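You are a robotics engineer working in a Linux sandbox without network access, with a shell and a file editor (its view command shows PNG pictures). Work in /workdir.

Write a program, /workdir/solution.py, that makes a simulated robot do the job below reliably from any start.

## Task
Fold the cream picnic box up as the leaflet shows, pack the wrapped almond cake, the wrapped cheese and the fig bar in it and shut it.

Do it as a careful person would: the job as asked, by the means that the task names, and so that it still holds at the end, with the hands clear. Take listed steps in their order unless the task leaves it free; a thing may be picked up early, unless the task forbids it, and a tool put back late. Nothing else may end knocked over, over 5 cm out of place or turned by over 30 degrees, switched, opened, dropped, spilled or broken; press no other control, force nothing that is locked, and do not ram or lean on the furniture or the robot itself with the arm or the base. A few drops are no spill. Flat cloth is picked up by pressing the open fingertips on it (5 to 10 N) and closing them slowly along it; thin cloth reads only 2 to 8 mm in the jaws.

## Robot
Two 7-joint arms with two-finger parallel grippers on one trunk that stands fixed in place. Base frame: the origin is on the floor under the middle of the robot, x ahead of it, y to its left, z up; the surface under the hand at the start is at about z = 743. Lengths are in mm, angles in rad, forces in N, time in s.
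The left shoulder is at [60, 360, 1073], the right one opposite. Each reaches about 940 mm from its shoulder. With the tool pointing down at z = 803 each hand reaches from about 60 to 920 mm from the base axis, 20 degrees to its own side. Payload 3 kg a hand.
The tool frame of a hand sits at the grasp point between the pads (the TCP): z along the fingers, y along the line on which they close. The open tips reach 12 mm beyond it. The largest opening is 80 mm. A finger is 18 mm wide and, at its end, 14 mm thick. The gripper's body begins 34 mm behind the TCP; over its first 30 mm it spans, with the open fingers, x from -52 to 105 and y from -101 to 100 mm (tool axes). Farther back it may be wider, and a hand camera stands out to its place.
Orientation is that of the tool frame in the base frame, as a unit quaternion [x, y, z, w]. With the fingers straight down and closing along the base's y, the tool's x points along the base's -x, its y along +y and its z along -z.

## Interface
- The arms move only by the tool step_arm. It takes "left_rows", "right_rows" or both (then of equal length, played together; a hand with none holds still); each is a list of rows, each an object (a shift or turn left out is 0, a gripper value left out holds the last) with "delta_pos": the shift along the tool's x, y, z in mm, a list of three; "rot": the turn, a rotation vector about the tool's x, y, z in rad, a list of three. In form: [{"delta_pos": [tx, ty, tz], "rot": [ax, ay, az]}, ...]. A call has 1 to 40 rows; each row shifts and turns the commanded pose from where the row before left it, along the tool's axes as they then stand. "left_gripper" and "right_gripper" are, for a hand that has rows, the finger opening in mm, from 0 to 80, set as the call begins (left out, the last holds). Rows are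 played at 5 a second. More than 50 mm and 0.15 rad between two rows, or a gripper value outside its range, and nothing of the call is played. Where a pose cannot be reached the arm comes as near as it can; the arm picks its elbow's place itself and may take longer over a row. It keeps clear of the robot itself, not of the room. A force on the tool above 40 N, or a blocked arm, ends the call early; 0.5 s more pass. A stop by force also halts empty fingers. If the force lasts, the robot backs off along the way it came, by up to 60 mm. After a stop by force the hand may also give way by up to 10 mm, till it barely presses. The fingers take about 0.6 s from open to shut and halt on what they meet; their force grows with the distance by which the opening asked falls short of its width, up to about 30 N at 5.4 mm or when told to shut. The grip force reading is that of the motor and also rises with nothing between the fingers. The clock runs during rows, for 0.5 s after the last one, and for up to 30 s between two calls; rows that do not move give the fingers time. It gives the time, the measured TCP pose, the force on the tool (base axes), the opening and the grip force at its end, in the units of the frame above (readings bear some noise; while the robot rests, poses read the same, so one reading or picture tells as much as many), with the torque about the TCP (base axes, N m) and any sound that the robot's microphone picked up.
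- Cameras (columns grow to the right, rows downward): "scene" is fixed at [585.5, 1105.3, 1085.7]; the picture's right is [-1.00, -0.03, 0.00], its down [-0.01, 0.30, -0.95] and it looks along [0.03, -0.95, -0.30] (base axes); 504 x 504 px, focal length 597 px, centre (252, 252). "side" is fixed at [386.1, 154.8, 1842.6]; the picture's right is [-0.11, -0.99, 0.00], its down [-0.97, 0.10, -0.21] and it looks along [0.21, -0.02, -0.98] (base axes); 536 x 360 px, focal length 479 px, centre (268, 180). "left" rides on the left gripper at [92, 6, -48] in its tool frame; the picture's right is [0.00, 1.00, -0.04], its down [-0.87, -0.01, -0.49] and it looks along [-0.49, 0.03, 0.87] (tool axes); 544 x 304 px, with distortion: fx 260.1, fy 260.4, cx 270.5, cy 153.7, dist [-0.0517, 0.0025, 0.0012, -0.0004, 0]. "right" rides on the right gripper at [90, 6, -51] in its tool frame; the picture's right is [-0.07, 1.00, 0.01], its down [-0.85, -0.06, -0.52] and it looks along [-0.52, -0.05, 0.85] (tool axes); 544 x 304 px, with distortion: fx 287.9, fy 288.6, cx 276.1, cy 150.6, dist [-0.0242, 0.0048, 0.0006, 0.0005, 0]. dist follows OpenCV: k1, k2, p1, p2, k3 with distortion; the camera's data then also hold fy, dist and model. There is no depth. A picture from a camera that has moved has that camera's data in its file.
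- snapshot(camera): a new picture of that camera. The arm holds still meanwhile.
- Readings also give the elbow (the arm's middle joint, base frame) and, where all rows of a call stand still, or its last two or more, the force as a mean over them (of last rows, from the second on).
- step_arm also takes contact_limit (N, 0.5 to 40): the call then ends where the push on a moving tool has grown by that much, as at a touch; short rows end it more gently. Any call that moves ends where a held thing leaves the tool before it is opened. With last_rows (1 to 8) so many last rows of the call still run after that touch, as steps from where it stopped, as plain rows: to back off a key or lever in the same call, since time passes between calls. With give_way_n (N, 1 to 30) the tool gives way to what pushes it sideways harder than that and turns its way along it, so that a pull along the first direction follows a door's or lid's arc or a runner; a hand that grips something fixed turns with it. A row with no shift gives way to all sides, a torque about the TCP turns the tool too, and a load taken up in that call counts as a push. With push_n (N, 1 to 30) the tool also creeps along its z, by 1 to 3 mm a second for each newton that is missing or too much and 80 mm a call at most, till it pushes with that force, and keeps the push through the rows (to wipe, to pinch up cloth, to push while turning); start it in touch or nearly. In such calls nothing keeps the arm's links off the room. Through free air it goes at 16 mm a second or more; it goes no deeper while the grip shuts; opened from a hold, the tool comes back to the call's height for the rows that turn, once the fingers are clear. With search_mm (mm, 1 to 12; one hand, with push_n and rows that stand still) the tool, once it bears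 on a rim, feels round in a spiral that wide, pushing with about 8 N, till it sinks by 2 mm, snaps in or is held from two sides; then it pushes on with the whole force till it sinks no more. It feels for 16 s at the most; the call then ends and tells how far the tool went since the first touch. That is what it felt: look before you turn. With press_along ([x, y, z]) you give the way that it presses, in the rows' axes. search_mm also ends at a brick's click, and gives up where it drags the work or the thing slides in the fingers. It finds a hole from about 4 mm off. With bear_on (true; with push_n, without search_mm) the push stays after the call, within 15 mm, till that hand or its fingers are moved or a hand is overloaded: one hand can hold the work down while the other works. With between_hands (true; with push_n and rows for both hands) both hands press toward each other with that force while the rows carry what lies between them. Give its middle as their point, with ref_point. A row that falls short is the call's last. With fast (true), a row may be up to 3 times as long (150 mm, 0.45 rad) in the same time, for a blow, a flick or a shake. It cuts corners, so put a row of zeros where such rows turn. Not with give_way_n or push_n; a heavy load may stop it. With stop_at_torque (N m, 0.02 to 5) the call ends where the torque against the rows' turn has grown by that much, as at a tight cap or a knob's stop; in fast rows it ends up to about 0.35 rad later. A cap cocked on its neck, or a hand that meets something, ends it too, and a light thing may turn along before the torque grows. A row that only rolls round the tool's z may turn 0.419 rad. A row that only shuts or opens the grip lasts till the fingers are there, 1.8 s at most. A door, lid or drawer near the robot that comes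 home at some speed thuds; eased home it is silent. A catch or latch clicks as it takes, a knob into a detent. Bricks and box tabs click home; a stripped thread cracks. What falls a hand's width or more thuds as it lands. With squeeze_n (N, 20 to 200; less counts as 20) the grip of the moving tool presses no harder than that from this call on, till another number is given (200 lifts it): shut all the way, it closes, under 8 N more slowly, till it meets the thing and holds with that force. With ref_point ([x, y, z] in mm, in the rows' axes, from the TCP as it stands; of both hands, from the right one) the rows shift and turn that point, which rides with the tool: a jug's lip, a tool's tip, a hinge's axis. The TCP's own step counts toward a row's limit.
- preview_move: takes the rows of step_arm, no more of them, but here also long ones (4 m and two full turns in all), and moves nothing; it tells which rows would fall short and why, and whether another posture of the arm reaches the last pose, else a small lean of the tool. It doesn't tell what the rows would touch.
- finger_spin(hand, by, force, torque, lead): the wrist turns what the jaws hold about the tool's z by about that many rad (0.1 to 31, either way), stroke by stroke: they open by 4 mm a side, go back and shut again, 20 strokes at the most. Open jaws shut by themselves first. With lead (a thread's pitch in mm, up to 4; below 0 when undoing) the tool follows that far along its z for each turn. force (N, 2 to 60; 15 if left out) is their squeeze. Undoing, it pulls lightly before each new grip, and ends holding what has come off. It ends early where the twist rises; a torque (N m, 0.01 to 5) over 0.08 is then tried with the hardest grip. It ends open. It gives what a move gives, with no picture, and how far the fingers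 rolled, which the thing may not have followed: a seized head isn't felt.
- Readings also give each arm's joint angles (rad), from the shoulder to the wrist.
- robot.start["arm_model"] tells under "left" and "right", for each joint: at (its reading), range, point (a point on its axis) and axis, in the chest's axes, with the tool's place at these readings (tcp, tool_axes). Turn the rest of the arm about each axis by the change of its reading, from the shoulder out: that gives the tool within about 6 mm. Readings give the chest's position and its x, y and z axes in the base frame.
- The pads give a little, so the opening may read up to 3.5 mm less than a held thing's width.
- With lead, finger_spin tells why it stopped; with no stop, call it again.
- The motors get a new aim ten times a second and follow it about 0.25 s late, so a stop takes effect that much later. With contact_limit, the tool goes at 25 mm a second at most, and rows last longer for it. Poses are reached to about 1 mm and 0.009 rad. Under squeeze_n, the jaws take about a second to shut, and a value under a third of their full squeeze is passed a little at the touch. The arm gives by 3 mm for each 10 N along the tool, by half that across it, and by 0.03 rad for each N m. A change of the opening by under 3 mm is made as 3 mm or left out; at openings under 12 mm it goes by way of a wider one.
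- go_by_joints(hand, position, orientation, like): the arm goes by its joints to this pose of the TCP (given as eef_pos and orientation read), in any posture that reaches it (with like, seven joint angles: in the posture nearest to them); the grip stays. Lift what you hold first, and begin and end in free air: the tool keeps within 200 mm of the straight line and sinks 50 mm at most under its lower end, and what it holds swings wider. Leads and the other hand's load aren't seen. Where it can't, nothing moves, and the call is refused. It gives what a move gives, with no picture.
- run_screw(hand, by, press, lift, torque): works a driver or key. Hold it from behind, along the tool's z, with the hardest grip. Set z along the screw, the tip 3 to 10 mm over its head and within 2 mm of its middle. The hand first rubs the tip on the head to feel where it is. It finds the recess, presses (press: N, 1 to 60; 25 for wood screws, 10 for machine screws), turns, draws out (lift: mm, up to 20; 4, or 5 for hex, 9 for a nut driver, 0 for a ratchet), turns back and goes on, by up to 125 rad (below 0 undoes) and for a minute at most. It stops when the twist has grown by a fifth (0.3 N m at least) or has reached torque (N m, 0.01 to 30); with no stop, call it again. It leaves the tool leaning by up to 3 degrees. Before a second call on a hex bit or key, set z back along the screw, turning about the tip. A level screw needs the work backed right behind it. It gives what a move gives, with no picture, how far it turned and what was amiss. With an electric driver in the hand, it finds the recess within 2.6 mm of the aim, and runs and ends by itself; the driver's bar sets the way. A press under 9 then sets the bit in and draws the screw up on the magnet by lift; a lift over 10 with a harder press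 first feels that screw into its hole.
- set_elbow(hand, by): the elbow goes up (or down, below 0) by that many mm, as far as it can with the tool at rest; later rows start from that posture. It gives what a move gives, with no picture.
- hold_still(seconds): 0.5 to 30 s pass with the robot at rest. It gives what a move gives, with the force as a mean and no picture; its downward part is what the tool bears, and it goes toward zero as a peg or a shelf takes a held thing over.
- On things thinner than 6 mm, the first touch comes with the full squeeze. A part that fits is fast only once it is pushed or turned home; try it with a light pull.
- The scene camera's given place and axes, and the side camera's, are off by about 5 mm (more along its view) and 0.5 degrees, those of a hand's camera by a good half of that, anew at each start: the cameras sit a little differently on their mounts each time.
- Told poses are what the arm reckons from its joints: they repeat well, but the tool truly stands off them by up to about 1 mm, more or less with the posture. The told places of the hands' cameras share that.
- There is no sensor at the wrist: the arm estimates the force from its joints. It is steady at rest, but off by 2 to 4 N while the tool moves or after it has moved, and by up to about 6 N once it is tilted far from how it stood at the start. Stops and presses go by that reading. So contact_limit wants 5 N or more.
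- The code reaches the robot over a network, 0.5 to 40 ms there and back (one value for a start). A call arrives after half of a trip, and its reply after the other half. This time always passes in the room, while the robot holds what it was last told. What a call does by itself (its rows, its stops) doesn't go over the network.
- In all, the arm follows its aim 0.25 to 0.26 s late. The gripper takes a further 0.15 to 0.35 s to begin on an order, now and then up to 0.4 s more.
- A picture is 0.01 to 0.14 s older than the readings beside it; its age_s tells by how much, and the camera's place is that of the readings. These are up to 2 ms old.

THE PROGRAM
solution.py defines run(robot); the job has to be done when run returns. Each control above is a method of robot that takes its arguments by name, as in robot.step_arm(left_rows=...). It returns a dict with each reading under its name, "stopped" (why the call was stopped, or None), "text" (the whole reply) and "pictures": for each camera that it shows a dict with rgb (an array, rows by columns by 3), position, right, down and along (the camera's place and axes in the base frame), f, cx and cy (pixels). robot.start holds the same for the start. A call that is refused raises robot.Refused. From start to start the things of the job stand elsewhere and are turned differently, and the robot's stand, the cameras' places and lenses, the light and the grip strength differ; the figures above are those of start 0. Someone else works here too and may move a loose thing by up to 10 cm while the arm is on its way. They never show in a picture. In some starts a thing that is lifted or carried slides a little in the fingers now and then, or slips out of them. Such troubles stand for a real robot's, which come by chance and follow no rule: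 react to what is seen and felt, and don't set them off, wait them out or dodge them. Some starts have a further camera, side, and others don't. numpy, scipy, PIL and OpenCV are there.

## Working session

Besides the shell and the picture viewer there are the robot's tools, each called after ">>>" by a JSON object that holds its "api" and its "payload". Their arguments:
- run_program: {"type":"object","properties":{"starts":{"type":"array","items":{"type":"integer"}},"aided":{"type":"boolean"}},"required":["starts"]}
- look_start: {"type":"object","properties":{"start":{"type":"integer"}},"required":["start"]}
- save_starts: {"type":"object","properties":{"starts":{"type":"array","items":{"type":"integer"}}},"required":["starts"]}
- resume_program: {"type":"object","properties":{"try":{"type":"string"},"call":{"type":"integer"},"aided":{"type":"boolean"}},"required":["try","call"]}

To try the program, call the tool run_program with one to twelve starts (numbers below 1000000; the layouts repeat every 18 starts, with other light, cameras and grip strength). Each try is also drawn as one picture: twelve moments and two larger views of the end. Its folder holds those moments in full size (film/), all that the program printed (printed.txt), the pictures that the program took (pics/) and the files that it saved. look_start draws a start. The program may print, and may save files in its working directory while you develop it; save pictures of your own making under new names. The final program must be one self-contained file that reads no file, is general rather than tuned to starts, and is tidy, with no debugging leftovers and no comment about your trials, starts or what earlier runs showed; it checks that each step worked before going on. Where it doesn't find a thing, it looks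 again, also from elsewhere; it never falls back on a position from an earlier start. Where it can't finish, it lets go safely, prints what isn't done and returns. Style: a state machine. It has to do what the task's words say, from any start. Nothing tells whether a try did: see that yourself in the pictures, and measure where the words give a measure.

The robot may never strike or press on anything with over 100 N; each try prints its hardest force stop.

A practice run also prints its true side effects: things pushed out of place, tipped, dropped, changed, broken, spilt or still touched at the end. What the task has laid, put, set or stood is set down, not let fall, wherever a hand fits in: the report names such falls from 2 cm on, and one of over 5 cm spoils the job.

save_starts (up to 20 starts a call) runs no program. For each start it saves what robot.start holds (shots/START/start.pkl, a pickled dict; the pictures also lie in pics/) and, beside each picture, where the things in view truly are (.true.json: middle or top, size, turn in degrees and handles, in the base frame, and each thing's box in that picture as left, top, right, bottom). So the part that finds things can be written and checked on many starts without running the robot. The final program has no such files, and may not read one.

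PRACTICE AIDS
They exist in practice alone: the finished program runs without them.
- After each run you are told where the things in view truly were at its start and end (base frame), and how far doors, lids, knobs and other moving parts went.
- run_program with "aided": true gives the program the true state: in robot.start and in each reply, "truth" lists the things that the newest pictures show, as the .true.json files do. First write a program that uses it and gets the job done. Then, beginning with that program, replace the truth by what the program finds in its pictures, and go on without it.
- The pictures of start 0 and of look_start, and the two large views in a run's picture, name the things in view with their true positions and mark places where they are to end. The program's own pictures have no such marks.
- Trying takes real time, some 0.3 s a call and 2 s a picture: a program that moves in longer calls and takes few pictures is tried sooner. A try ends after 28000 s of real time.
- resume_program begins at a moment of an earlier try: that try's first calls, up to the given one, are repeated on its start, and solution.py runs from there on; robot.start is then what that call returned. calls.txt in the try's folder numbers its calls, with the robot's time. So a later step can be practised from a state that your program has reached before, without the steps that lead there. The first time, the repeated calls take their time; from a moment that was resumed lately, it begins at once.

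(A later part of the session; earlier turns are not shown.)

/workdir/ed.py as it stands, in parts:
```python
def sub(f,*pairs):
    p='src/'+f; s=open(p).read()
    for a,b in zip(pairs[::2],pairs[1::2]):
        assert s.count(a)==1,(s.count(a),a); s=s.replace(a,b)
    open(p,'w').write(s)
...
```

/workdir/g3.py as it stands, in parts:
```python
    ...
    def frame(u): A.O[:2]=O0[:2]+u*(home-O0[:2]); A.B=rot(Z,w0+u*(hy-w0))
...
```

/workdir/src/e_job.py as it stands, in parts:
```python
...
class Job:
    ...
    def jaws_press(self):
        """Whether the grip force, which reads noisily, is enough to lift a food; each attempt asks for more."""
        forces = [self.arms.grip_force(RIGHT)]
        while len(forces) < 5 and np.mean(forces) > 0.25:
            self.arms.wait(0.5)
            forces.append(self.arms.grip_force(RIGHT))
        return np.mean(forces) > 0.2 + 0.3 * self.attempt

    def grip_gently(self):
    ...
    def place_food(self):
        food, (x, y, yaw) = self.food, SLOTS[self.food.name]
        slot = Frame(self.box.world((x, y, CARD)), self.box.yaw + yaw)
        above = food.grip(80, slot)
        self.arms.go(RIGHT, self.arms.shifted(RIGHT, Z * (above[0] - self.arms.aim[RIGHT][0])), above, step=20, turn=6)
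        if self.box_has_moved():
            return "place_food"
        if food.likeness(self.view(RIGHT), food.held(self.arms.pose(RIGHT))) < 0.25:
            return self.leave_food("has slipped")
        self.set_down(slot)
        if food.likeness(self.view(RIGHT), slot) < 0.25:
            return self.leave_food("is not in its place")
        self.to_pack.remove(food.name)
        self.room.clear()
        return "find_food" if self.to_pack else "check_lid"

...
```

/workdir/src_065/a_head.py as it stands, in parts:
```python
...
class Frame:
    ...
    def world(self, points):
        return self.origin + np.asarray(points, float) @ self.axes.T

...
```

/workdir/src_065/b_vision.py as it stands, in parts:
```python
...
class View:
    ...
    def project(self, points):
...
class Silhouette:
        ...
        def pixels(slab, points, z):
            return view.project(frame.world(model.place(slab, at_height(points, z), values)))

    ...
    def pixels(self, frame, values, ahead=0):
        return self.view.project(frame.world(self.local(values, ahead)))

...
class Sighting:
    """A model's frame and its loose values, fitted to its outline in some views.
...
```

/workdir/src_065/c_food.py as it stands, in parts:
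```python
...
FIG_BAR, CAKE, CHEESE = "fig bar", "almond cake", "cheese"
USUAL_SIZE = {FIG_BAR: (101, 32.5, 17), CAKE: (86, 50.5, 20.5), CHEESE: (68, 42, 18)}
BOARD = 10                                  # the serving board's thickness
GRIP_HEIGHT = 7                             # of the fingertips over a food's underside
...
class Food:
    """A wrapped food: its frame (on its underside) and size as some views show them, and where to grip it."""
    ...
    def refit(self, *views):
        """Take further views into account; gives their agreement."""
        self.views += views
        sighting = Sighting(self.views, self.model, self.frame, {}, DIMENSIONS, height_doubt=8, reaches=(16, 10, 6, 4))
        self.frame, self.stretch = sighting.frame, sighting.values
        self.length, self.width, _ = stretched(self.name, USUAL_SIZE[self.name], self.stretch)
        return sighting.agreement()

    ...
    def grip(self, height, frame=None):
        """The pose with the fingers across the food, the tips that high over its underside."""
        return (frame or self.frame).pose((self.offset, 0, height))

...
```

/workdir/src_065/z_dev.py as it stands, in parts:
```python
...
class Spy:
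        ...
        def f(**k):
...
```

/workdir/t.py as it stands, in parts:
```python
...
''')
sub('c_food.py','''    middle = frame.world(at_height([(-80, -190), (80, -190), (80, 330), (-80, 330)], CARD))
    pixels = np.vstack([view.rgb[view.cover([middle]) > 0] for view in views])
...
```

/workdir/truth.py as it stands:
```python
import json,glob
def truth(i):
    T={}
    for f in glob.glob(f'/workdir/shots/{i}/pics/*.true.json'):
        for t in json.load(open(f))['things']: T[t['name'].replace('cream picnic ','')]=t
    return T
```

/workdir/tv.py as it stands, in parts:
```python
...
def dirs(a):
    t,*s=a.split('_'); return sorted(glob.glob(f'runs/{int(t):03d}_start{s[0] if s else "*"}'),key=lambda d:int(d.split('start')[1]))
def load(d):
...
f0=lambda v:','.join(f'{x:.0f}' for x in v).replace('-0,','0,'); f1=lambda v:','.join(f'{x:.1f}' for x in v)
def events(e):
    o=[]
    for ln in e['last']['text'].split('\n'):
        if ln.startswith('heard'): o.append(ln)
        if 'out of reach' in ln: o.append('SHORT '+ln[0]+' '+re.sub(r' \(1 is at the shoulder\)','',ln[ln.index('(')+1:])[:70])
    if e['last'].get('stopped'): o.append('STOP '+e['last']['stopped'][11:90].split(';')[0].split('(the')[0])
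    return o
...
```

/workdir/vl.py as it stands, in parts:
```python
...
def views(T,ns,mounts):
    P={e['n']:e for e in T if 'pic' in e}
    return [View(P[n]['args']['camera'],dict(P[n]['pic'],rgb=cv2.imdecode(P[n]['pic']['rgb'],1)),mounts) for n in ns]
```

View /workdir/v/a.png

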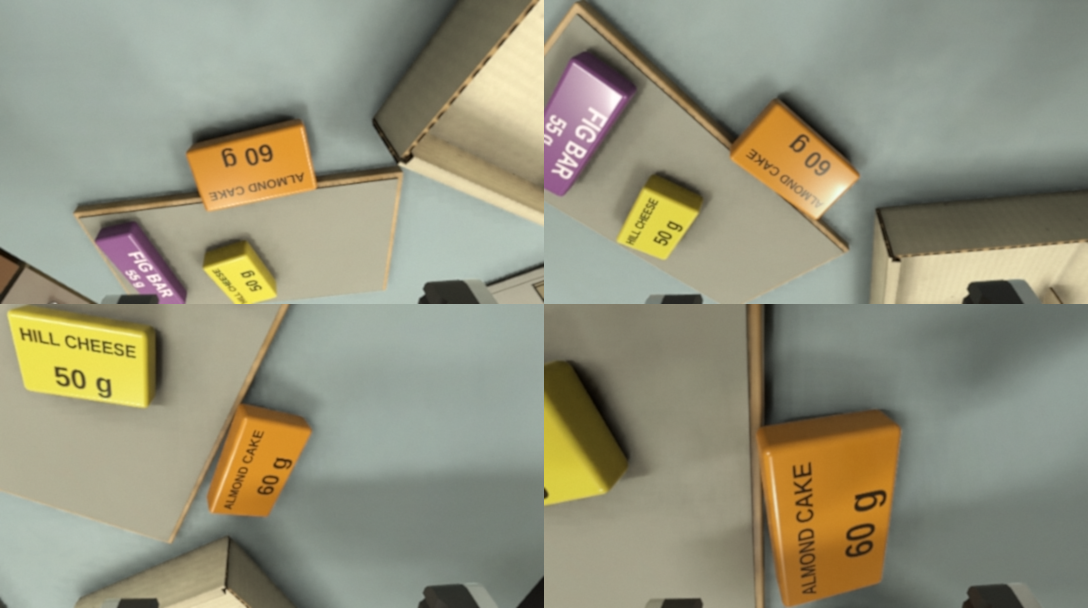

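```bash
cd /workdir && python3 - <<'EOF'
from ed import *
sub('e_job.py','''        return np.mean(forces) > 0.2 + 0.3 * self.attempt
''','''        return np.mean(forces) > LEAST_GRIP[self.food.name] + 0.2 * (self.attempt - 1)
''','''        above = food.grip(80, slot)''','''        above = food.grip(75, slot)''')
sub('c_food.py','''BOARD = 10 ''','''LEAST_GRIP = {FIG_BAR: 0.5, CAKE: 0.9, CHEESE: 1.0}
BOARD = 10 ''')
EOF
python3 mk.py
```

```text
1542 lines
```

>>> {"api": "run_program", "payload": {"starts": [4001,4002,4003,4005,4006,4007,4009,4010]}}

```text
start 4001: the program ran to its end; ended at 882 s after 569 calls; force stops 0; side effects: none; picture: runs/069_start4001/film.png
truly, at the start (base frame, mm): cream picnic box middle [572.0, 84.0, 740.0], turned 5.0 degrees; wrapped almond cake middle [694.0, -378.0, 759.0], turned 104.0 degrees; cream picnic box inside top [572.0, 85.0, 741.0], turned 5.0 degrees; wrapped cheese middle [599.0, -372.0, 758.0], turned -83.0 degrees; fig bar middle [537.0, -355.0, 758.0], turned 90.0 degrees; cream picnic box back wall middle [561.0, 210.0, 740.0], turned to -0.0 degrees (shut 90.0, open 0.0); cream picnic box right side middle [694.0, 94.0, 740.0], turned to 0.0 degrees (shut 90.0, open 0.0); cream picnic box left side middle [450.0, 73.0, 740.0], turned to 0.0 degrees (shut 90.0, open 0.0); cream picnic box right back ear middle [682.0, 220.0, 740.0], turned to 0.0 degrees (shut 90.0, open 0.0); cream picnic box front wall middle [583.0, -43.0, 740.0], turned to -0.0 degrees (shut 90.0, open 0.0); picnic serving board middle [618.0, -367.0, 744.0], turned -88.0 degrees; cream picnic box left back ear middle [439.0, 199.0, 740.0], turned to 0.0 degrees (shut 90.0, open 0.0); cream picnic box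 wall top middle [586.0, -72.0, 740.0], turned to -0.0 degrees (shut 90.0, open 0.0); cream picnic box right front ear middle [705.0, -33.0, 740.0], turned to -0.0 degrees (shut 90.0, open 0.0); cream picnic box left front ear middle [462.0, -54.0, 740.0], turned to -0.0 degrees (shut 90.0, open 0.0); cream picnic box inner wall middle [588.0, -100.0, 740.0], turned to 0.0 degrees (shut 90.0, open 0.0)
truly, at the end (base frame, mm): cream picnic box middle [573.0, 148.0, 740.0], turned 33.0 degrees; wrapped almond cake middle [526.0, 154.0, 752.0], turned 122.0 degrees; wrapped cheese middle [588.0, 193.0, 750.0], turned -57.0 degrees; fig bar middle [618.0, 118.0, 750.0], turned 33.0 degrees; cream picnic box wall top middle [626.0, 65.0, 792.0], turned to 79.1 degrees (shut 90.0, open 0.0); cream picnic box front wall middle [628.0, 62.0, 766.0], turned to 89.6 degrees (shut 90.0, open 0.0); cream picnic box back wall middle [518.0, 234.0, 766.0], turned to 87.6 degrees (shut 90.0, open 0.0); cream picnic box inner wall middle [624.0, 68.0, 767.0], turned to 100.0 degrees (shut 90.0, open 0.0); cream picnic box lid flap middle [622.0, 72.0, 768.0], turned to 86.7 degrees (shut 90.0, open 0.0); cream picnic box left back ear middle [463.0, 194.0, 766.0], turned to 89.7 degrees (shut 90.0, open 0.0); cream picnic box right front ear middle [683.0, 101.0, 766.0], turned to 89.6 degrees (shut 90.0, open 0.0); cream picnic box left front ear middle [570.0, 28.0, 766.0], turned to 89.6 degrees (shut 90.0, open 0.0); cream picnic box lid middle [570.0, 154.0, 790.0], turned to 93.1 degrees (shut 90.0, open 0.0); cream picnic box left lid wing middle [493.0, 101.0, 770.0], turned to 88.4 degrees (shut 90.0, open 0.0); picnic box leaflet middle [924.0, 21.0, 871.0], turned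 -104.0 degrees; cream picnic box left side middle [492.0, 96.0, 766.0], turned to 89.4 degrees (shut 90.0, open 0.0)
truly, parts that move: cream picnic box back wall turns from 90 (shut) to 0 (open) degrees: -0 at the start, -1.5 to 90.5 on the way, 87.6 at the end; cream picnic box right side turns from 90 (shut) to 0 (open) degrees: 0 at the start, 0 to 133.8 on the way, 89.4 at the end; cream picnic box left side turns from 90 (shut) to 0 (open) degrees: 0 at the start, 0 to 130.5 on the way, 89.4 at the end; cream picnic box right back ear turns from 90 (shut) to 0 (open) degrees: 0 at the start, 0 to 166.7 on the way, 89.7 at the end; cream picnic box front wall turns from 90 (shut) to 0 (open) degrees: -0 at the start, -0 to 90.8 on the way, 89.6 at the end; cream picnic box left back ear turns from 90 (shut) to 0 (open) degrees: 0 at the start, 0 to 157.4 on the way, 89.7 at the end; cream picnic box wall top turns from 90 (shut) to 0 (open) degrees: -0 at the start, -0 to 97.8 on the way, 79.1 at the end; cream picnic box right front ear turns from 90 (shut) to 0 (open) degrees: -0 at the start, -0.3 to 128.5 on the way, 89.6 at the end
The fig bar has been moved.

start 4002: the program ran to its end; ended at 790 s after 480 calls; force stops 0; side effects: none; picture: runs/069_start4002/film.png
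truly, at the start (base frame, mm): cream picnic box middle [578.0, 199.0, 746.0], turned 4.0 degrees; wrapped almond cake middle [797.0, -108.0, 765.0], turned -141.0 degrees; cream picnic box inside top [578.0, 201.0, 747.0], turned 4.0 degrees; wrapped cheese middle [764.0, -190.0, 764.0], turned -178.0 degrees; fig bar middle [725.0, -266.0, 764.0], turned 125.0 degrees; cream picnic box left side middle [456.0, 191.0, 746.0], turned to 0.0 degrees (shut 90.0, open 0.0); cream picnic box left back ear middle [448.0, 317.0, 746.0], turned to 0.0 degrees (shut 90.0, open 0.0); cream picnic box back wall middle [570.0, 326.0, 746.0], turned to -0.0 degrees (shut 90.0, open 0.0); cream picnic box left front ear middle [465.0, 64.0, 746.0], turned to -0.0 degrees (shut 90.0, open 0.0); cream picnic box left lid wing middle [450.0, 444.0, 746.0], turned to 0.0 degrees (shut 90.0, open 0.0); cream picnic box front wall middle [587.0, 72.0, 746.0], turned to -0.0 degrees (shut 90.0, open 0.0); cream picnic box lid middle [562.0, 448.0, 746.0], turned to 0.0 degrees (shut 90.0, open 0.0); cream picnic box wall top middle [589.0, 43.0, 746.0], turned to -0.0 degrees (shut 90.0, open 0.0); cream picnic box right side middle [700.0, 207.0, 746.0], turned to 0.0 degrees (shut 90.0, open 0.0); cream picnic box right back ear middle [692.0, 333.0, 746.0], turned to 0.0 degrees (shut 90.0, open 0.0); cream picnic box inner wall middle [591.0, 15.0, 746.0], turned to 0.0 degrees (shut 90.0, open 0.0)
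truly, at the end (base frame, mm): cream picnic box middle [578.0, 145.0, 746.0], turned 32.0 degrees; wrapped almond cake middle [533.0, 152.0, 756.0], turned -58.0 degrees; cream picnic box inside top [577.0, 147.0, 747.0], turned 32.0 degrees; wrapped cheese middle [595.0, 190.0, 756.0], turned -58.0 degrees; fig bar middle [623.0, 114.0, 756.0], turned 32.0 degrees; cream picnic box wall top middle [630.0, 62.0, 797.0], turned to 78.6 degrees (shut 90.0, open 0.0); cream picnic box front wall middle [632.0, 59.0, 771.0], turned to 89.6 degrees (shut 90.0, open 0.0); cream picnic box inner wall middle [628.0, 65.0, 773.0], turned to 100.4 degrees (shut 90.0, open 0.0); cream picnic box lid flap middle [626.0, 69.0, 775.0], turned to 87.0 degrees (shut 90.0, open 0.0); cream picnic box right front ear middle [687.0, 97.0, 772.0], turned to 89.6 degrees (shut 90.0, open 0.0); cream picnic box back wall middle [524.0, 232.0, 771.0], turned to 87.5 degrees (shut 90.0, open 0.0); cream picnic box left front ear middle [573.0, 26.0, 772.0], turned to 89.6 degrees (shut 90.0, open 0.0); cream picnic box right back ear middle [584.0, 265.0, 772.0], turned to 89.7 degrees (shut 90.0, open 0.0); cream picnic box left back ear middle [468.0, 193.0, 772.0], turned to 89.6 degrees (shut 90.0, open 0.0); cream picnic box lid middle [574.0, 151.0, 796.0], turned to 92.7 degrees (shut 90.0, open 0.0); picnic serving board middle [757.0, -183.0, 750.0], turned -28.0 degrees
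truly, parts that move: cream picnic box left side turns from 90 (shut) to 0 (open) degrees: 0 at the start, 0 to 133.4 on the way, 89.3 at the end; cream picnic box left back ear turns from 90 (shut) to 0 (open) degrees: 0 at the start, 0 to 160.2 on the way, 89.6 at the end; cream picnic box back wall turns from 90 (shut) to 0 (open) degrees: -0 at the start, -1.2 to 90.5 on the way, 87.5 at the end; cream picnic box left front ear turns from 90 (shut) to 0 (open) degrees: -0 at the start, -0.2 to 128.5 on the way, 89.6 at the end; cream picnic box left lid wing turns from 90 (shut) to 0 (open) degrees: 0 at the start, -0.1 to 155.6 on the way, 89.5 at the end; cream picnic box front wall turns from 90 (shut) to 0 (open) degrees: -0 at the start, -0 to 90.5 on the way, 89.6 at the end; cream picnic box lid turns from 90 (shut) to 0 (open) degrees: 0 at the start, -5.4 to 92.7 on the way, 92.7 at the end; cream picnic box wall top turns from 90 (shut) to 0 (open) degrees: -0 at the start, -0 to 97.6 on the way, 78.6 at the end

start 4003: the program ran to its end; ended at 829 s after 520 calls; force stops 0; side effects: none; picture: runs/069_start4003/film.png
truly, at the start (base frame, mm): cream picnic box middle [533.0, 279.0, 743.0], turned 11.0 degrees; wrapped almond cake middle [710.0, -35.0, 762.0], turned -173.0 degrees; cream picnic box inside top [532.0, 281.0, 744.0], turned 11.0 degrees; wrapped cheese middle [749.0, -134.0, 761.0], turned -37.0 degrees; fig bar middle [773.0, -204.0, 761.0], turned 40.0 degrees; cream picnic box left side middle [413.0, 257.0, 743.0], turned to 0.0 degrees (shut 90.0, open 0.0); cream picnic box back wall middle [509.0, 404.0, 743.0], turned to -0.0 degrees (shut 90.0, open 0.0); cream picnic box left back ear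 middle [390.0, 381.0, 743.0], turned to 0.0 degrees (shut 90.0, open 0.0); cream picnic box front wall middle [556.0, 154.0, 743.0], turned to -0.0 degrees (shut 90.0, open 0.0); cream picnic box left front ear middle [436.0, 132.0, 743.0], turned to -0.0 degrees (shut 90.0, open 0.0); cream picnic box right side middle [653.0, 301.0, 743.0], turned to 0.0 degrees (shut 90.0, open 0.0); cream picnic box right back ear middle [629.0, 426.0, 743.0], turned to 0.0 degrees (shut 90.0, open 0.0); cream picnic box wall top middle [561.0, 126.0, 743.0], turned to -0.0 degrees (shut 90.0, open 0.0); cream picnic box lid middle [487.0, 524.0, 743.0], turned to 0.0 degrees (shut 90.0, open 0.0); cream picnic box left lid wing middle [376.0, 507.0, 743.0], turned to 0.0 degrees (shut 90.0, open 0.0); cream picnic box inner wall middle [566.0, 98.0, 743.0], turned to 0.0 degrees (shut 90.0, open 0.0)
truly, at the end (base frame, mm): cream picnic box middle [577.0, 145.0, 743.0], turned 32.0 degrees; wrapped almond cake middle [532.0, 152.0, 755.0], turned -58.0 degrees; cream picnic box inside top [576.0, 146.0, 744.0], turned 32.0 degrees; wrapped cheese middle [592.0, 191.0, 754.0], turned 122.0 degrees; fig bar middle [621.0, 115.0, 753.0], turned 32.0 degrees; cream picnic box wall top middle [630.0, 62.0, 794.0], turned to 81.1 degrees (shut 90.0, open 0.0); cream picnic box front wall middle [632.0, 59.0, 768.0], turned to 89.5 degrees (shut 90.0, open 0.0); cream picnic box inner wall middle [628.0, 65.0, 770.0], turned to 98.0 degrees (shut 90.0, open 0.0); cream picnic box lid flap middle [626.0, 69.0, 770.0], turned to 86.6 degrees (shut 90.0, open 0.0); cream picnic box right front ear middle [687.0, 98.0, 769.0], turned to 89.6 degrees (shut 90.0, open 0.0); cream picnic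 box back wall middle [522.0, 232.0, 768.0], turned to 87.6 degrees (shut 90.0, open 0.0); cream picnic box right back ear middle [582.0, 265.0, 768.0], turned to 89.7 degrees (shut 90.0, open 0.0); cream picnic box left front ear middle [573.0, 26.0, 769.0], turned to 89.6 degrees (shut 90.0, open 0.0); cream picnic box left back ear middle [467.0, 191.0, 768.0], turned to 89.7 degrees (shut 90.0, open 0.0); picnic serving board middle [756.0, -118.0, 747.0], turned 29.0 degrees; cream picnic box lid middle [573.0, 151.0, 792.0], turned to 93.2 degrees (shut 90.0, open 0.0)
truly, parts that move: cream picnic box left side turns from 90 (shut) to 0 (open) degrees: 0 at the start, 0 to 134 on the way, 89.4 at the end; cream picnic box back wall turns from 90 (shut) to 0 (open) degrees: -0 at the start, -1.1 to 90.5 on the way, 87.6 at the end; cream picnic box left back ear turns from 90 (shut) to 0 (open) degrees: 0 at the start, 0 to 160.1 on the way, 89.7 at the end; cream picnic box front wall turns from 90 (shut) to 0 (open) degrees: -0 at the start, -0.4 to 90.5 on the way, 89.5 at the end; cream picnic box left front ear turns from 90 (shut) to 0 (open) degrees: -0 at the start, -0.3 to 128 on the way, 89.6 at the end; cream picnic box right side turns from 90 (shut) to 0 (open) degrees: 0 at the start, 0 to 134.5 on the way, 89.4 at the end; cream picnic box right back ear turns from 90 (shut) to 0 (open) degrees: 0 at the start, -0.4 to 164.8 on the way, 89.7 at the end; cream picnic box wall top turns from 90 (shut) to 0 (open) degrees: -0 at the start, -0 to 97.5 on the way, 81.1 at the end

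start 4005: the program ran to its end; ended at 826 s after 522 calls; force stops 0; side effects: none; picture: runs/069_start4005/film.png
truly, at the start (base frame, mm): cream picnic box middle [612.0, 226.0, 740.0], turned -3.0 degrees; wrapped almond cake middle [647.0, -68.0, 759.0], turned -86.0 degrees; cream picnic box inside top [612.0, 228.0, 741.0], turned -3.0 degrees; wrapped cheese middle [621.0, -148.0, 759.0], turned 172.0 degrees; fig bar middle [568.0, -217.0, 758.0], turned -17.0 degrees; picnic serving board middle [615.0, -138.0, 744.0], turned -24.0 degrees; cream picnic box left side middle [490.0, 233.0, 740.0], turned to 0.0 degrees (shut 90.0, open 0.0); cream picnic box left back ear middle [497.0, 360.0, 740.0], turned to 0.0 degrees (shut 90.0, open 0.0); cream picnic box back wall middle [619.0, 353.0, 740.0], turned to -0.0 degrees (shut 90.0, open 0.0); cream picnic box left front ear middle [483.0, 106.0, 740.0], turned to -0.0 degrees (shut 90.0, open 0.0); cream picnic box front wall middle [605.0, 99.0, 740.0], turned to -0.0 degrees (shut 90.0, open 0.0); cream picnic box wall top middle [603.0, 70.0, 740.0], turned to -0.0 degrees (shut 90.0, open 0.0); cream picnic box right side middle [734.0, 219.0, 740.0], turned to 0.0 degrees (shut 90.0, open 0.0); cream picnic box inner wall middle [602.0, 42.0, 740.0], turned to 0.0 degrees (shut 90.0, open 0.0); cream picnic box right back ear middle [741.0, 346.0, 740.0], turned to 0.0 degrees (shut 90.0, open 0.0); cream picnic box right front ear middle [727.0, 92.0, 740.0], turned to -0.0 degrees (shut 90.0, open 0.0)
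truly, at the end (base frame, mm): cream picnic box middle [575.0, 147.0, 740.0], turned 31.0 degrees; wrapped almond cake middle [529.0, 155.0, 751.0], turned -59.0 degrees; cream picnic box inside top [574.0, 149.0, 741.0], turned 31.0 degrees; wrapped cheese middle [591.0, 194.0, 751.0], turned -59.0 degrees; fig bar middle [618.0, 117.0, 749.0], turned 32.0 degrees; cream picnic box wall top middle [627.0, 63.0, 791.0], turned to 80.4 degrees (shut 90.0, open 0.0); cream picnic box back wall middle [522.0, 235.0, 765.0], turned to 87.6 degrees (shut 90.0, open 0.0); cream picnic box left back ear middle [466.0, 196.0, 766.0], turned to 89.7 degrees (shut 90.0, open 0.0); cream picnic box front wall middle [628.0, 60.0, 765.0], turned to 89.5 degrees (shut 90.0, open 0.0); cream picnic box inner wall middle [625.0, 67.0, 767.0], turned to 98.7 degrees (shut 90.0, open 0.0); cream picnic box lid flap middle [622.0, 70.0, 768.0], turned to 86.8 degrees (shut 90.0, open 0.0); cream picnic box right front ear middle [684.0, 98.0, 766.0], turned to 89.6 degrees (shut 90.0, open 0.0); cream picnic box right back ear middle [583.0, 267.0, 766.0], turned to 89.7 degrees (shut 90.0, open 0.0); cream picnic box left front ear middle [569.0, 28.0, 766.0], turned to 89.6 degrees (shut 90.0, open 0.0); cream picnic box lid middle [572.0, 154.0, 790.0], turned to 92.9 degrees (shut 90.0, open 0.0); picnic serving board middle [615.0, -138.0, 744.0], turned -24.0 degrees
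truly, parts that move: cream picnic box left side turns from 90 (shut) to 0 (open) degrees: 0 at the start, 0 to 134.2 on the way, 89.3 at the end; cream picnic box left back ear turns from 90 (shut) to 0 (open) degrees: 0 at the start, 0 to 157.3 on the way, 89.7 at the end; cream picnic box back wall turns from 90 (shut) to 0 (open) degrees: -0 at the start, -0.9 to 90.5 on the way, 87.6 at the end; cream picnic box left front ear turns from 90 (shut) to 0 (open) degrees: -0 at the start, -0.3 to 130.1 on the way, 89.6 at the end; cream picnic box front wall turns from 90 (shut) to 0 (open) degrees: -0 at the start, -0.6 to 90.8 on the way, 89.5 at the end; cream picnic box wall top turns from 90 (shut) to 0 (open) degrees: -0 at the start, -0 to 97.8 on the way, 80.4 at the end; cream picnic box right side turns from 90 (shut) to 0 (open) degrees: 0 at the start, 0 to 133 on the way, 89.3 at the end; cream picnic box inner wall turns from 90 (shut) to 0 (open) degrees: 0 at the start, 0 to 109.2 on the way, 98.7 at the end

start 4006: the program ran to its end; ended at 817 s after 508 calls; force stops 0; side effects: none; picture: runs/069_start4006/film.png
truly, at the start (base frame, mm): cream picnic box middle [609.0, 181.0, 740.0], turned 21.0 degrees; wrapped almond cake middle [656.0, -187.0, 760.0], turned -118.0 degrees; cream picnic box inside top [608.0, 182.0, 741.0], turned 21.0 degrees; wrapped cheese middle [735.0, -225.0, 759.0], turned 151.0 degrees; fig bar middle [791.0, -267.0, 758.0], turned -125.0 degrees; cream picnic box back wall middle [564.0, 300.0, 740.0], turned to -0.0 degrees (shut 90.0, open 0.0); cream picnic box left back ear middle [450.0, 256.0, 740.0], turned to 0.0 degrees (shut 90.0, open 0.0); cream picnic box left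 side middle [495.0, 138.0, 740.0], turned to 0.0 degrees (shut 90.0, open 0.0); cream picnic box right back ear middle [678.0, 342.0, 740.0], turned to 0.0 degrees (shut 90.0, open 0.0); cream picnic box right side middle [723.0, 224.0, 740.0], turned to 0.0 degrees (shut 90.0, open 0.0); cream picnic box lid middle [521.0, 414.0, 740.0], turned to 0.0 degrees (shut 90.0, open 0.0); cream picnic box front wall middle [654.0, 62.0, 740.0], turned to -0.0 degrees (shut 90.0, open 0.0); cream picnic box left lid wing middle [415.0, 378.0, 740.0], turned to 0.0 degrees (shut 90.0, open 0.0); cream picnic box right lid wing middle [625.0, 457.0, 740.0], turned to 0.0 degrees (shut 90.0, open 0.0); cream picnic box wall top middle [664.0, 35.0, 740.0], turned to -0.0 degrees (shut 90.0, open 0.0); cream picnic box left front ear middle [540.0, 18.0, 740.0], turned to -0.0 degrees (shut 90.0, open 0.0)
truly, at the end (base frame, mm): cream picnic box middle [577.0, 148.0, 740.0], turned 34.0 degrees; wrapped almond cake middle [532.0, 154.0, 752.0], turned -55.0 degrees; cream picnic box inside top [576.0, 149.0, 741.0], turned 34.0 degrees; wrapped cheese middle [591.0, 194.0, 751.0], turned -55.0 degrees; fig bar middle [620.0, 120.0, 750.0], turned -145.0 degrees; cream picnic box wall top middle [633.0, 67.0, 792.0], turned to 78.5 degrees (shut 90.0, open 0.0); cream picnic box back wall middle [519.0, 233.0, 766.0], turned to 87.6 degrees (shut 90.0, open 0.0); cream picnic box front wall middle [635.0, 64.0, 766.0], turned to 89.6 degrees (shut 90.0, open 0.0); cream picnic box inner wall middle [631.0, 70.0, 767.0], turned to 100.6 degrees (shut 90.0, open 0.0); cream picnic box lid flap middle [628.0, 73.0, 768.0], turned to 86.9 degrees (shut 90.0, open 0.0); cream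 picnic box right front ear middle [688.0, 105.0, 766.0], turned to 89.6 degrees (shut 90.0, open 0.0); cream picnic box left back ear middle [465.0, 190.0, 766.0], turned to 89.7 degrees (shut 90.0, open 0.0); cream picnic box left front ear middle [577.0, 29.0, 766.0], turned to 89.6 degrees (shut 90.0, open 0.0); cream picnic box lid middle [573.0, 154.0, 790.0], turned to 92.9 degrees (shut 90.0, open 0.0); cream picnic box right lid wing middle [651.0, 203.0, 770.0], turned to 90.4 degrees (shut 90.0, open 0.0); cream picnic box right side middle [657.0, 203.0, 766.0], turned to 89.3 degrees (shut 90.0, open 0.0)
truly, parts that move: cream picnic box back wall turns from 90 (shut) to 0 (open) degrees: -0 at the start, -1.3 to 90.6 on the way, 87.6 at the end; cream picnic box left back ear turns from 90 (shut) to 0 (open) degrees: 0 at the start, 0 to 161.6 on the way, 89.7 at the end; cream picnic box left side turns from 90 (shut) to 0 (open) degrees: 0 at the start, 0 to 131.1 on the way, 89.3 at the end; cream picnic box right back ear turns from 90 (shut) to 0 (open) degrees: 0 at the start, 0 to 166.6 on the way, 89.7 at the end; cream picnic box right side turns from 90 (shut) to 0 (open) degrees: 0 at the start, 0 to 134 on the way, 89.3 at the end; cream picnic box lid turns from 90 (shut) to 0 (open) degrees: 0 at the start, -4.5 to 92.9 on the way, 92.9 at the end; cream picnic box front wall turns from 90 (shut) to 0 (open) degrees: -0 at the start, -0 to 91.2 on the way, 89.6 at the end; cream picnic box left lid wing turns from 90 (shut) to 0 (open) degrees: 0 at the start, 0 to 155.4 on the way, 89.4 at the end

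start 4007: the program ran to its end; ended at 837 s after 533 calls; force stops 0; side effects: none; picture: runs/069_start4007/film.png
truly, at the start (base frame, mm): cream picnic box middle [653.0, 129.0, 746.0], turned -4.0 degrees; wrapped almond cake middle [628.0, -186.0, 766.0], turned 3.0 degrees; cream picnic box inside top [653.0, 131.0, 748.0], turned -4.0 degrees; wrapped cheese middle [541.0, -159.0, 765.0], turned 78.0 degrees; fig bar middle [461.0, -142.0, 764.0], turned 71.0 degrees; cream picnic box back wall middle [661.0, 256.0, 746.0], turned to -0.0 degrees (shut 90.0, open 0.0); cream picnic box left back ear middle [539.0, 263.0, 746.0], turned to 0.0 degrees (shut 90.0, open 0.0); cream picnic box left side middle [531.0, 137.0, 746.0], turned to 0.0 degrees (shut 90.0, open 0.0); cream picnic box right back ear middle [783.0, 248.0, 746.0], turned to 0.0 degrees (shut 90.0, open 0.0); cream picnic box lid middle [668.0, 378.0, 746.0], turned to 0.0 degrees (shut 90.0, open 0.0); cream picnic box left lid wing middle [557.0, 388.0, 746.0], turned to 0.0 degrees (shut 90.0, open 0.0); cream picnic box right side middle [775.0, 121.0, 746.0], turned to 0.0 degrees (shut 90.0, open 0.0); picnic serving board middle [565.0, -167.0, 750.0], turned -103.0 degrees; cream picnic box right lid wing middle [781.0, 374.0, 746.0], turned to 0.0 degrees (shut 90.0, open 0.0); cream picnic box front wall middle [645.0, 2.0, 746.0], turned to -0.0 degrees (shut 90.0, open 0.0); cream picnic box left front ear middle [523.0, 9.0, 746.0], turned to -0.0 degrees (shut 90.0, open 0.0)
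truly, at the end (base frame, mm): cream picnic box middle [576.0, 145.0, 746.0], turned 32.0 degrees; wrapped almond cake middle [531.0, 152.0, 758.0], turned 122.0 degrees; wrapped cheese middle [591.0, 190.0, 757.0], turned 122.0 degrees; fig bar middle [620.0, 114.0, 756.0], turned 33.0 degrees; cream picnic box wall top middle [629.0, 62.0, 798.0], turned to 79.5 degrees (shut 90.0, open 0.0); cream picnic box front wall middle [631.0, 59.0, 772.0], turned to 89.5 degrees (shut 90.0, open 0.0); cream picnic box inner wall middle [627.0, 65.0, 773.0], turned to 99.5 degrees (shut 90.0, open 0.0); cream picnic box lid flap middle [625.0, 69.0, 775.0], turned to 86.9 degrees (shut 90.0, open 0.0); cream picnic box back wall middle [521.0, 232.0, 772.0], turned to 87.5 degrees (shut 90.0, open 0.0); cream picnic box right front ear middle [686.0, 98.0, 772.0], turned to 89.6 degrees (shut 90.0, open 0.0); cream picnic box left front ear middle [572.0, 26.0, 772.0], turned to 89.6 degrees (shut 90.0, open 0.0); cream picnic box left back ear middle [466.0, 191.0, 772.0], turned to 89.6 degrees (shut 90.0, open 0.0); cream picnic box lid middle [572.0, 151.0, 797.0], turned to 92.8 degrees (shut 90.0, open 0.0); cream picnic box right lid wing middle [652.0, 197.0, 776.0], turned to 89.5 degrees (shut 90.0, open 0.0); cream picnic box right side middle [658.0, 197.0, 772.0], turned to 89.3 degrees (shut 90.0, open 0.0); cream picnic box left lid wing middle [496.0, 98.0, 776.0], turned to 88.3 degrees (shut 90.0, open 0.0)
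truly, parts that move: cream picnic box back wall turns from 90 (shut) to 0 (open) degrees: -0 at the start, -1.2 to 90.5 on the way, 87.5 at the end; cream picnic box left back ear turns from 90 (shut) to 0 (open) degrees: 0 at the start, 0 to 158.5 on the way, 89.6 at the end; cream picnic box left side turns from 90 (shut) to 0 (open) degrees: 0 at the start, 0 to 133.4 on the way, 89.3 at the end; cream picnic box right back ear turns from 90 (shut) to 0 (open) degrees: 0 at the start, 0 to 166.2 on the way, 89.4 at the end; cream picnic box lid turns from 90 (shut) to 0 (open) degrees: 0 at the start, -5.3 to 92.8 on the way, 92.8 at the end; cream picnic box left lid wing turns from 90 (shut) to 0 (open) degrees: 0 at the start, 0 to 152.9 on the way, 88.3 at the end; cream picnic box right side turns from 90 (shut) to 0 (open) degrees: 0 at the start, 0 to 133.7 on the way, 89.3 at the end; cream picnic box right lid wing turns from 90 (shut) to 0 (open) degrees: 0 at the start, 0 to 155.8 on the way, 89.5 at the end
The almond cake has been moved.

start 4009: the program ran to its end; ended at 902 s after 564 calls; force stops 0; side effects: none; picture: runs/069_start4009/film.png
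truly, at the start (base frame, mm): cream picnic box middle [675.0, 243.0, 738.0], turned 18.0 degrees; wrapped almond cake middle [669.0, -98.0, 759.0], turned -37.0 degrees; cream picnic box inside top [675.0, 244.0, 740.0], turned 18.0 degrees; wrapped cheese middle [644.0, -168.0, 757.0], turned 147.0 degrees; fig bar middle [592.0, -243.0, 757.0], turned -28.0 degrees; cream picnic box left side middle [559.0, 206.0, 738.0], turned to 0.0 degrees (shut 90.0, open 0.0); cream picnic box left back ear middle [521.0, 327.0, 738.0], turned to 0.0 degrees (shut 90.0, open 0.0); cream picnic box back wall middle [637.0, 364.0, 738.0], turned to -0.0 degrees (shut 90.0, open 0.0); cream picnic box left front ear middle [597.0, 84.0, 738.0], turned to -0.0 degrees (shut 90.0, open 0.0); cream picnic box front wall middle [714.0, 121.0, 738.0], turned to -0.0 degrees (shut 90.0, open 0.0); cream picnic box right side middle [792.0, 279.0, 738.0], turned to 0.0 degrees (shut 90.0, open 0.0); cream picnic box right back ear middle [753.0, 400.0, 738.0], turned to 0.0 degrees (shut 90.0, open 0.0); cream picnic box left lid wing middle [492.0, 450.0, 738.0], turned to 0.0 degrees (shut 90.0, open 0.0); cream picnic box lid middle [600.0, 480.0, 738.0], turned to 0.0 degrees (shut 90.0, open 0.0); cream picnic box wall top middle [722.0, 94.0, 738.0], turned to -0.0 degrees (shut 90.0, open 0.0); cream picnic box inner wall middle [731.0, 67.0, 738.0], turned to 0.0 degrees (shut 90.0, open 0.0)
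truly, at the end (base frame, mm): cream picnic box middle [572.0, 128.0, 738.0], turned 35.0 degrees; wrapped almond cake middle [527.0, 133.0, 750.0], turned 125.0 degrees; cream picnic box inside top [571.0, 130.0, 740.0], turned 35.0 degrees; wrapped cheese middle [585.0, 175.0, 749.0], turned -55.0 degrees; fig bar middle [618.0, 100.0, 748.0], turned 35.0 degrees; cream picnic box wall top middle [628.0, 47.0, 790.0], turned to 79.8 degrees (shut 90.0, open 0.0); cream picnic box front wall middle [630.0, 45.0, 764.0], turned to 89.5 degrees (shut 90.0, open 0.0); cream picnic box inner wall middle [626.0, 51.0, 766.0], turned to 99.3 degrees (shut 90.0, open 0.0); cream picnic box lid flap middle [623.0, 54.0, 767.0], turned to 86.9 degrees (shut 90.0, open 0.0); cream picnic box right front ear middle [683.0, 86.0, 764.0], turned to 89.6 degrees (shut 90.0, open 0.0); cream picnic box back wall middle [513.0, 213.0, 764.0], turned to 87.6 degrees (shut 90.0, open 0.0); cream picnic box left front ear middle [572.0, 9.0, 764.0], turned to 89.6 degrees (shut 90.0, open 0.0); cream picnic box right back ear middle [572.0, 248.0, 764.0], turned to 89.8 degrees (shut 90.0, open 0.0); cream picnic box lid middle [568.0, 134.0, 789.0], turned to 92.9 degrees (shut 90.0, open 0.0); picnic serving board middle [650.0, -179.0, 743.0], turned -32.0 degrees; cream picnic box right lid wing middle [645.0, 183.0, 768.0], turned to 92.2 degrees (shut 90.0, open 0.0)
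truly, parts that move: cream picnic box left side turns from 90 (shut) to 0 (open) degrees: 0 at the start, 0 to 133 on the way, 89.3 at the end; cream picnic box left back ear turns from 90 (shut) to 0 (open) degrees: 0 at the start, 0 to 161.5 on the way, 89.7 at the end; cream picnic box back wall turns from 90 (shut) to 0 (open) degrees: -0 at the start, -1 to 90.6 on the way, 87.6 at the end; cream picnic box left front ear turns from 90 (shut) to 0 (open) degrees: -0 at the start, -0.3 to 130.9 on the way, 89.6 at the end; cream picnic box front wall turns from 90 (shut) to 0 (open) degrees: -0 at the start, -0.6 to 90.8 on the way, 89.5 at the end; cream picnic box right side turns from 90 (shut) to 0 (open) degrees: 0 at the start, 0 to 134.5 on the way, 89.3 at the end; cream picnic box right back ear turns from 90 (shut) to 0 (open) degrees: 0 at the start, -0.4 to 164.3 on the way, 89.8 at the end; cream picnic box left lid wing turns from 90 (shut) to 0 (open) degrees: 0 at the start, 0 to 172 on the way, 99.8 at the end

start 4010: the program ran to its end; ended at 840 s after 526 calls; force stops 0; side effects: none; picture: runs/069_start4010/film.png
truly, at the start (base frame, mm): cream picnic box middle [536.0, 297.0, 741.0], turned 13.0 degrees; wrapped almond cake middle [739.0, -172.0, 761.0], turned -89.0 degrees; cream picnic box inside top [536.0, 299.0, 742.0], turned 13.0 degrees; wrapped cheese middle [652.0, -138.0, 760.0], turned -37.0 degrees; fig bar middle [570.0, -145.0, 758.0], turned -53.0 degrees; cream picnic box back wall middle [507.0, 421.0, 741.0], turned to -0.0 degrees (shut 90.0, open 0.0); cream picnic box right back ear middle [626.0, 448.0, 741.0], turned to 0.0 degrees (shut 90.0, open 0.0); picnic serving board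 middle [644.0, -157.0, 745.0], turned -92.0 degrees; cream picnic box right side middle [655.0, 325.0, 741.0], turned to 0.0 degrees (shut 90.0, open 0.0); cream picnic box left back ear middle [388.0, 393.0, 741.0], turned to 0.0 degrees (shut 90.0, open 0.0); cream picnic box left side middle [417.0, 270.0, 741.0], turned to 0.0 degrees (shut 90.0, open 0.0); cream picnic box lid middle [479.0, 540.0, 741.0], turned to 0.0 degrees (shut 90.0, open 0.0); cream picnic box right lid wing middle [588.0, 569.0, 741.0], turned to 0.0 degrees (shut 90.0, open 0.0); cream picnic box front wall middle [565.0, 173.0, 741.0], turned to -0.0 degrees (shut 90.0, open 0.0); cream picnic box left lid wing middle [369.0, 518.0, 741.0], turned to 0.0 degrees (shut 90.0, open 0.0); cream picnic box right front ear middle [684.0, 201.0, 741.0], turned to -0.0 degrees (shut 90.0, open 0.0)
truly, at the end (base frame, mm): cream picnic box middle [579.0, 147.0, 741.0], turned 33.0 degrees; wrapped almond cake middle [533.0, 154.0, 753.0], turned -58.0 degrees; cream picnic box inside top [578.0, 148.0, 742.0], turned 33.0 degrees; wrapped cheese middle [594.0, 194.0, 752.0], turned 122.0 degrees; fig bar middle [624.0, 118.0, 750.0], turned 32.0 degrees; cream picnic box wall top middle [632.0, 64.0, 793.0], turned to 79.0 degrees (shut 90.0, open 0.0); cream picnic box front wall middle [634.0, 61.0, 767.0], turned to 89.5 degrees (shut 90.0, open 0.0); cream picnic box inner wall middle [630.0, 67.0, 768.0], turned to 100.0 degrees (shut 90.0, open 0.0); cream picnic box lid flap middle [627.0, 71.0, 769.0], turned to 86.8 degrees (shut 90.0, open 0.0); cream picnic box back wall middle [523.0, 234.0, 767.0], turned to 87.6 degrees (shut 90.0, open 0.0); cream picnic box left front ear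 middle [575.0, 28.0, 767.0], turned to 89.6 degrees (shut 90.0, open 0.0); cream picnic box right back ear middle [583.0, 267.0, 767.0], turned to 89.7 degrees (shut 90.0, open 0.0); cream picnic box left back ear middle [468.0, 193.0, 767.0], turned to 89.7 degrees (shut 90.0, open 0.0); cream picnic box right front ear middle [689.0, 100.0, 767.0], turned to 89.6 degrees (shut 90.0, open 0.0); cream picnic box lid middle [575.0, 153.0, 791.0], turned to 93.0 degrees (shut 90.0, open 0.0); picnic serving board middle [644.0, -157.0, 745.0], turned -92.0 degrees
truly, parts that move: cream picnic box back wall turns from 90 (shut) to 0 (open) degrees: -0 at the start, -1.3 to 90.6 on the way, 87.6 at the end; cream picnic box right back ear turns from 90 (shut) to 0 (open) degrees: 0 at the start, -0.2 to 163.5 on the way, 89.7 at the end; cream picnic box right side turns from 90 (shut) to 0 (open) degrees: 0 at the start, 0 to 134.3 on the way, 89.3 at the end; cream picnic box left back ear turns from 90 (shut) to 0 (open) degrees: 0 at the start, 0 to 160.5 on the way, 89.7 at the end; cream picnic box left side turns from 90 (shut) to 0 (open) degrees: 0 at the start, 0 to 132.6 on the way, 89.3 at the end; cream picnic box lid turns from 90 (shut) to 0 (open) degrees: 0 at the start, -5.3 to 93 on the way, 93 at the end; cream picnic box right lid wing turns from 90 (shut) to 0 (open) degrees: 0 at the start, 0 to 156.2 on the way, 90 at the end; cream picnic box front wall turns from 90 (shut) to 0 (open) degrees: -0 at the start, -0.7 to 90.8 on the way, 89.5 at the end
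```

```bash
cd /workdir; cp -r src src_069; for k in fig cake; do python3 g6.py $k 69 | paste -s | sed 's/069_start/\n/g; s/t0 s0//g'; done; python3 - <<'EOF'
from tv import *
for d in dirs('69'):
    T=load(d); o=[d[14:]]; peak=0; st=None
    for e in T+[dict(kind='state',state='end')]:
        if e['kind']=='state':
            if st and not st.startswith(('check','find')): o.append(''.join(w[:2] for w in st.split('_'))+f'{peak:.0f}')
            peak=0; st=e['state']
        elif e['kind']=='call':
            peak=max(peak,*[np.linalg.norm(e['last'].get(h+'_ft_force',0)) for h in ('left','right')])
            o+=[f"[{e['n']} {x[:50]}]" for x in events(e) if 'click' not in x and 'held thing' not in x]
        elif e['kind']=='sight' and 'far wing' in e['loose'] and e['folds']['far wing']>50: o.append(f"({e['folds']['far wing']:.0f},{e['folds']['near wing']:.0f})")
    print(*o)
EOF
```

```text
4001	 w0v31.8 32.5>32.4/1.0^1.7 c2.1  	
4002	 w0v26.6 31.1>31.0/0.2 30.3>30.4/1.6^1.9 c2.4  	
4003	 w0v30.2 30.5>31.0/2.4^2.2 c2.0  	
4005	 w0v33.7 35.0>34.6/0.4 34.2>34.2/1.5^2.1 c2.4  	
4006	 w0v29.7 30.4>30.6/2.1^2.5 c1.8  	
4007	 w0v33.2 34.5>34.2/1.1^1.9 c1.6  	
4009	 w0v31.8 32.3>32.6/1.7^1.8 c1.8  	
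4010	 w0v33.1 34.0>33.9/1.1^1.4 c1.8  

4001	 w0v49.4 49.3>49.2/1.0^2.3 c2.2  	
4002	 w0v46.4 46.7>46.4/0.9^2.3 c1.9  	
4003	 w0v48.0 49.3>49.2/0.2 48.5>48.7/2.3^2.5 c2.6  	
4005	 w0v47.3 48.4>48.2/0.6 47.6>47.8/1.5^1.9 c2.1  	
4006	 w0v50.2 53.5>53.0/0.2 51.5>51.3/0.9 51.3>51.7/1.3^1.1 c1.3  	
4007	 w0v49.0 49.5>49.2/0.8 49.3>49.6/0.7 49.1>49.0/1.2^2.8 c3.0  	
4009	 w0v49.8 51.3>50.9/0.2 50.3>50.6/0.7 50.1>49.9/0.9 49.7>50.2/1.2^1.9 c2.0  	
4010	 w0v53.5 53.6>53.5/1.5^2.5 c2.2  
4001 crsi27 rasi9 fobaea3 hotr4 fofrea37 rafr6 rofr8 lofr12 mobo2 foba4 crwi29 rawi9 (91,85) pifo2 plfo1 pifo2 plfo2 pifo2 pifo2 plfo2 (90,86) shli5
4002 crsi29 rasi10 fobaea5 hotr4 fofrea5 rafr6 rofr12 lofr11 mobo4 foba6 crwi29 rawi11 (90,89) pifo5 plfo3 pifo4 plfo3 pifo4 plfo3 (90,89) shli7
4003 crsi27 rasi7 fobaea3 hotr2 fofrea5 [100 SHORT r row 18: the arm would meet the other arm; ] rafr5 rofr8 lofr9 mobo6 foba3 crwi27 rawi9 (92,90) pifo2 plfo2 pifo2 plfo3 pifo2 plfo3 (91,90) shli5
4005 crsi28 rasi7 fobaea4 hotr3 fofrea4 rafr6 rofr9 lofr10 mobo3 foba4 crwi28 rawi10 (90,90) pifo4 plfo3 pifo3 plfo3 pifo3 plfo4 (91,89) shli6
4006 crsi27 rasi8 fobaea5 hotr3 fofrea4 rafr6 rofr9 lofr11 mobo3 foba4 crwi29 rawi7 (93,88) pifo3 plfo4 pifo3 plfo3 pifo4 plfo4 (93,87) shli6
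4007 crsi31 rasi8 fobaea5 hotr4 fofrea6 rafr6 rofr9 lofr11 mobo3 foba6 crwi27 rawi12 (90,88) pifo3 pifo3 plfo2 pifo3 plfo2 pifo3 plfo3 (91,88) shli5
4009 crsi31 rasi8 fobaea3 hotr3 fofrea3 rafr5 rofr8 lofr10 mobo2 foba3 crwi30 rawi10 (52,101) rawi8 (92,102) pifo2 plfo3 pifo3 plfo2 pifo4 plfo2 (93,102) shli4
4010 crsi27 rasi8 fobaea3 hotr3 fofrea6 rafr5 rofr8 lofr10 mobo3 foba5 crwi28 rawi9 (88,91) pifo2 plfo2 pifo2 plfo2 pifo3 plfo2 (89,92) shli6
```

```bash
cd /workdir && python3 tv.py 69_4001 fold_front_ears; python3 - <<'EOF'
from tv import *
for e in load(dirs('69_4002')[0]):
    if e['kind']=='food' and e['name']=='fig bar': print(e['views'],f1(e['frame0'][0]),e['frame0'][1],f1(e['frame'][0]),round(e['frame'][1],1),f1(e['size']),round(e['agree'],2))
EOF
cat vl.py
```

```text
80 fold_e:1054 R(-132,-122,89.9)F(1,0,0)g0.0>0.0/22.2
81 fold_e:1055 L(113,74,32.6)F(27,23,-5) R(-72,-95,18.0)F(-27,-25,7)
82 fold_e:1057
83 fold_e:1058 R(-84,-133,100.2)F(0,0,1)
84 fold_e:1054 R(131,-122,100.1)F(0,-1,1)g0.0>0.0/22.2
85 fold_e:1055 R(63,-90,30.4)F(-1,0,1)
86 fold_e:1057
87 fold_e:1058 R(83,-134,110.2)F(-1,0,-1)
[226, 229, 232] 728.0,-272.0,754.5 120.0 728.4,-297.2,734.9 124.6 101.0,28.1,16.3 0.81
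[313, 316, 320] 724.0,-268.0,754.5 120.0 723.8,-266.3,755.1 124.5 95.6,30.2,16.6 0.83
[394, 397, 400] 724.0,-264.0,754.5 120.0 725.6,-264.4,755.0 124.5 95.9,27.4,16.5 0.74
[394, 397, 400, 403] 725.6,-264.4,755.0 124.47682058298417 725.4,-265.1,755.5 124.6 95.1,26.6,16.8 0.72
import pickle,time,sys,glob
exec(''.join(open(f).read() for f in sorted(glob.glob('src/[a-y]_*.py'))))
from truth import truth
from tv import load,dirs,MINE,f0,f1
np.set_printoptions(precision=1,suppress=True,linewidth=200)
def views(T,ns,mounts):
    P={e['n']:e for e in T if 'pic' in e}
    return [View(P[n]['args']['camera'],dict(P[n]['pic'],rgb=cv2.imdecode(P[n]['pic']['rgb'],1)),mounts) for n in ns]
```

```bash
cd /workdir && cat > fo.py <<'EOF'
from vl import *
T=load(dirs(sys.argv[1])[0]); e=[e for e in T if e['kind']=='food' and e['name'].startswith(sys.argv[2]) and len(e['views'])>3][-1]
V=views(T,e['views'],e['mounts']); f=Food(e['name'],V[:3],e['casts'],e['frame0'][0][2]-BOARD); a=f.refit(V[3]); print(f.length,f.width,a,e['casts']['right'])
S=Sighting(V,f.model,f.frame,f.stretch,reaches=(4,)); ims=[]
for v,o in zip(V,S.outlines):
    c=v.project(f.frame.world((0,0,8))); k=2.2 if len(ims)<3 else 1.1; M=np.array([[k,0,170-k*c[0]],[0,k,170-k*c[1]]]); im=cv2.warpAffine(v.rgb.astype(np.uint8),M,(340,340))
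    for P,col in((o.pixels(S.frame,S.values),(0,255,0)),(o.found,(255,0,0))):
        for p in P[np.isfinite(P).all(1)]: cv2.circle(im,tuple(int(x) for x in np.round(M@(*p,1))),1,col,-1)
    ims.append(im)
cv2.imwrite('v/a.png',np.hstack(ims)[...,::-1])
EOF
python3 fo.py 69_4002 fig; python3 - <<'EOF'
from tv import *
for a in ('64','65','69'):
  for d in dirs(a):
    o=[]
    for e in load(d):
        if e['kind']=='sight' and 'near side' in e['loose']: s=e['folds']['near side'],e['folds']['far side']
        if e['kind']=='call' and e['stack'][-1][0]=='fold_ear' and e['name']=='step_arm':
            o.append(max(np.linalg.norm(e['last'][h+'_ft_force']) for h in('left','right')))
    print(d[14:],f0(s),f0(o[1::3]),end=' | ')
EOF
```

```text
95.1394522681552 26.59191326470913 0.7152777777777778 [0.9 1.  1.1]
188 77,72 5,4,5,5 | 201 77,71 3,7,3,2 | 202 76,70 3,2,4,3 | 203 77,71 2,4,6,4 | 214 77,70 2,3,4,4 | 215 77,71 2,3,2,2 | 3006 76,71 2,5,4,3 | 3007 76,70 3,1,7,5 | 3008 77,70 2,2,5,3 | 3012 77,71 3,3,3,3 | 3013 76,69 4,4,3,4 | 3015 77,69 4,3,4,3 | 3017 76,71 3,3,3,3 | 3023 76,72 1,1,5,4 | 4001 74,70 3,3,37,5 | 4002 78,70 3,3,4,5 | 4003 78,71 3,2,3,4 | 4005 78,68 3,1,4,4 | 4006 76,70 4,4,4,3 | 4007 78,68 5,3,5,4 | 4009 77,71 1,3,2,3 | 4010 76,72 1,3,6,3 | 
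```

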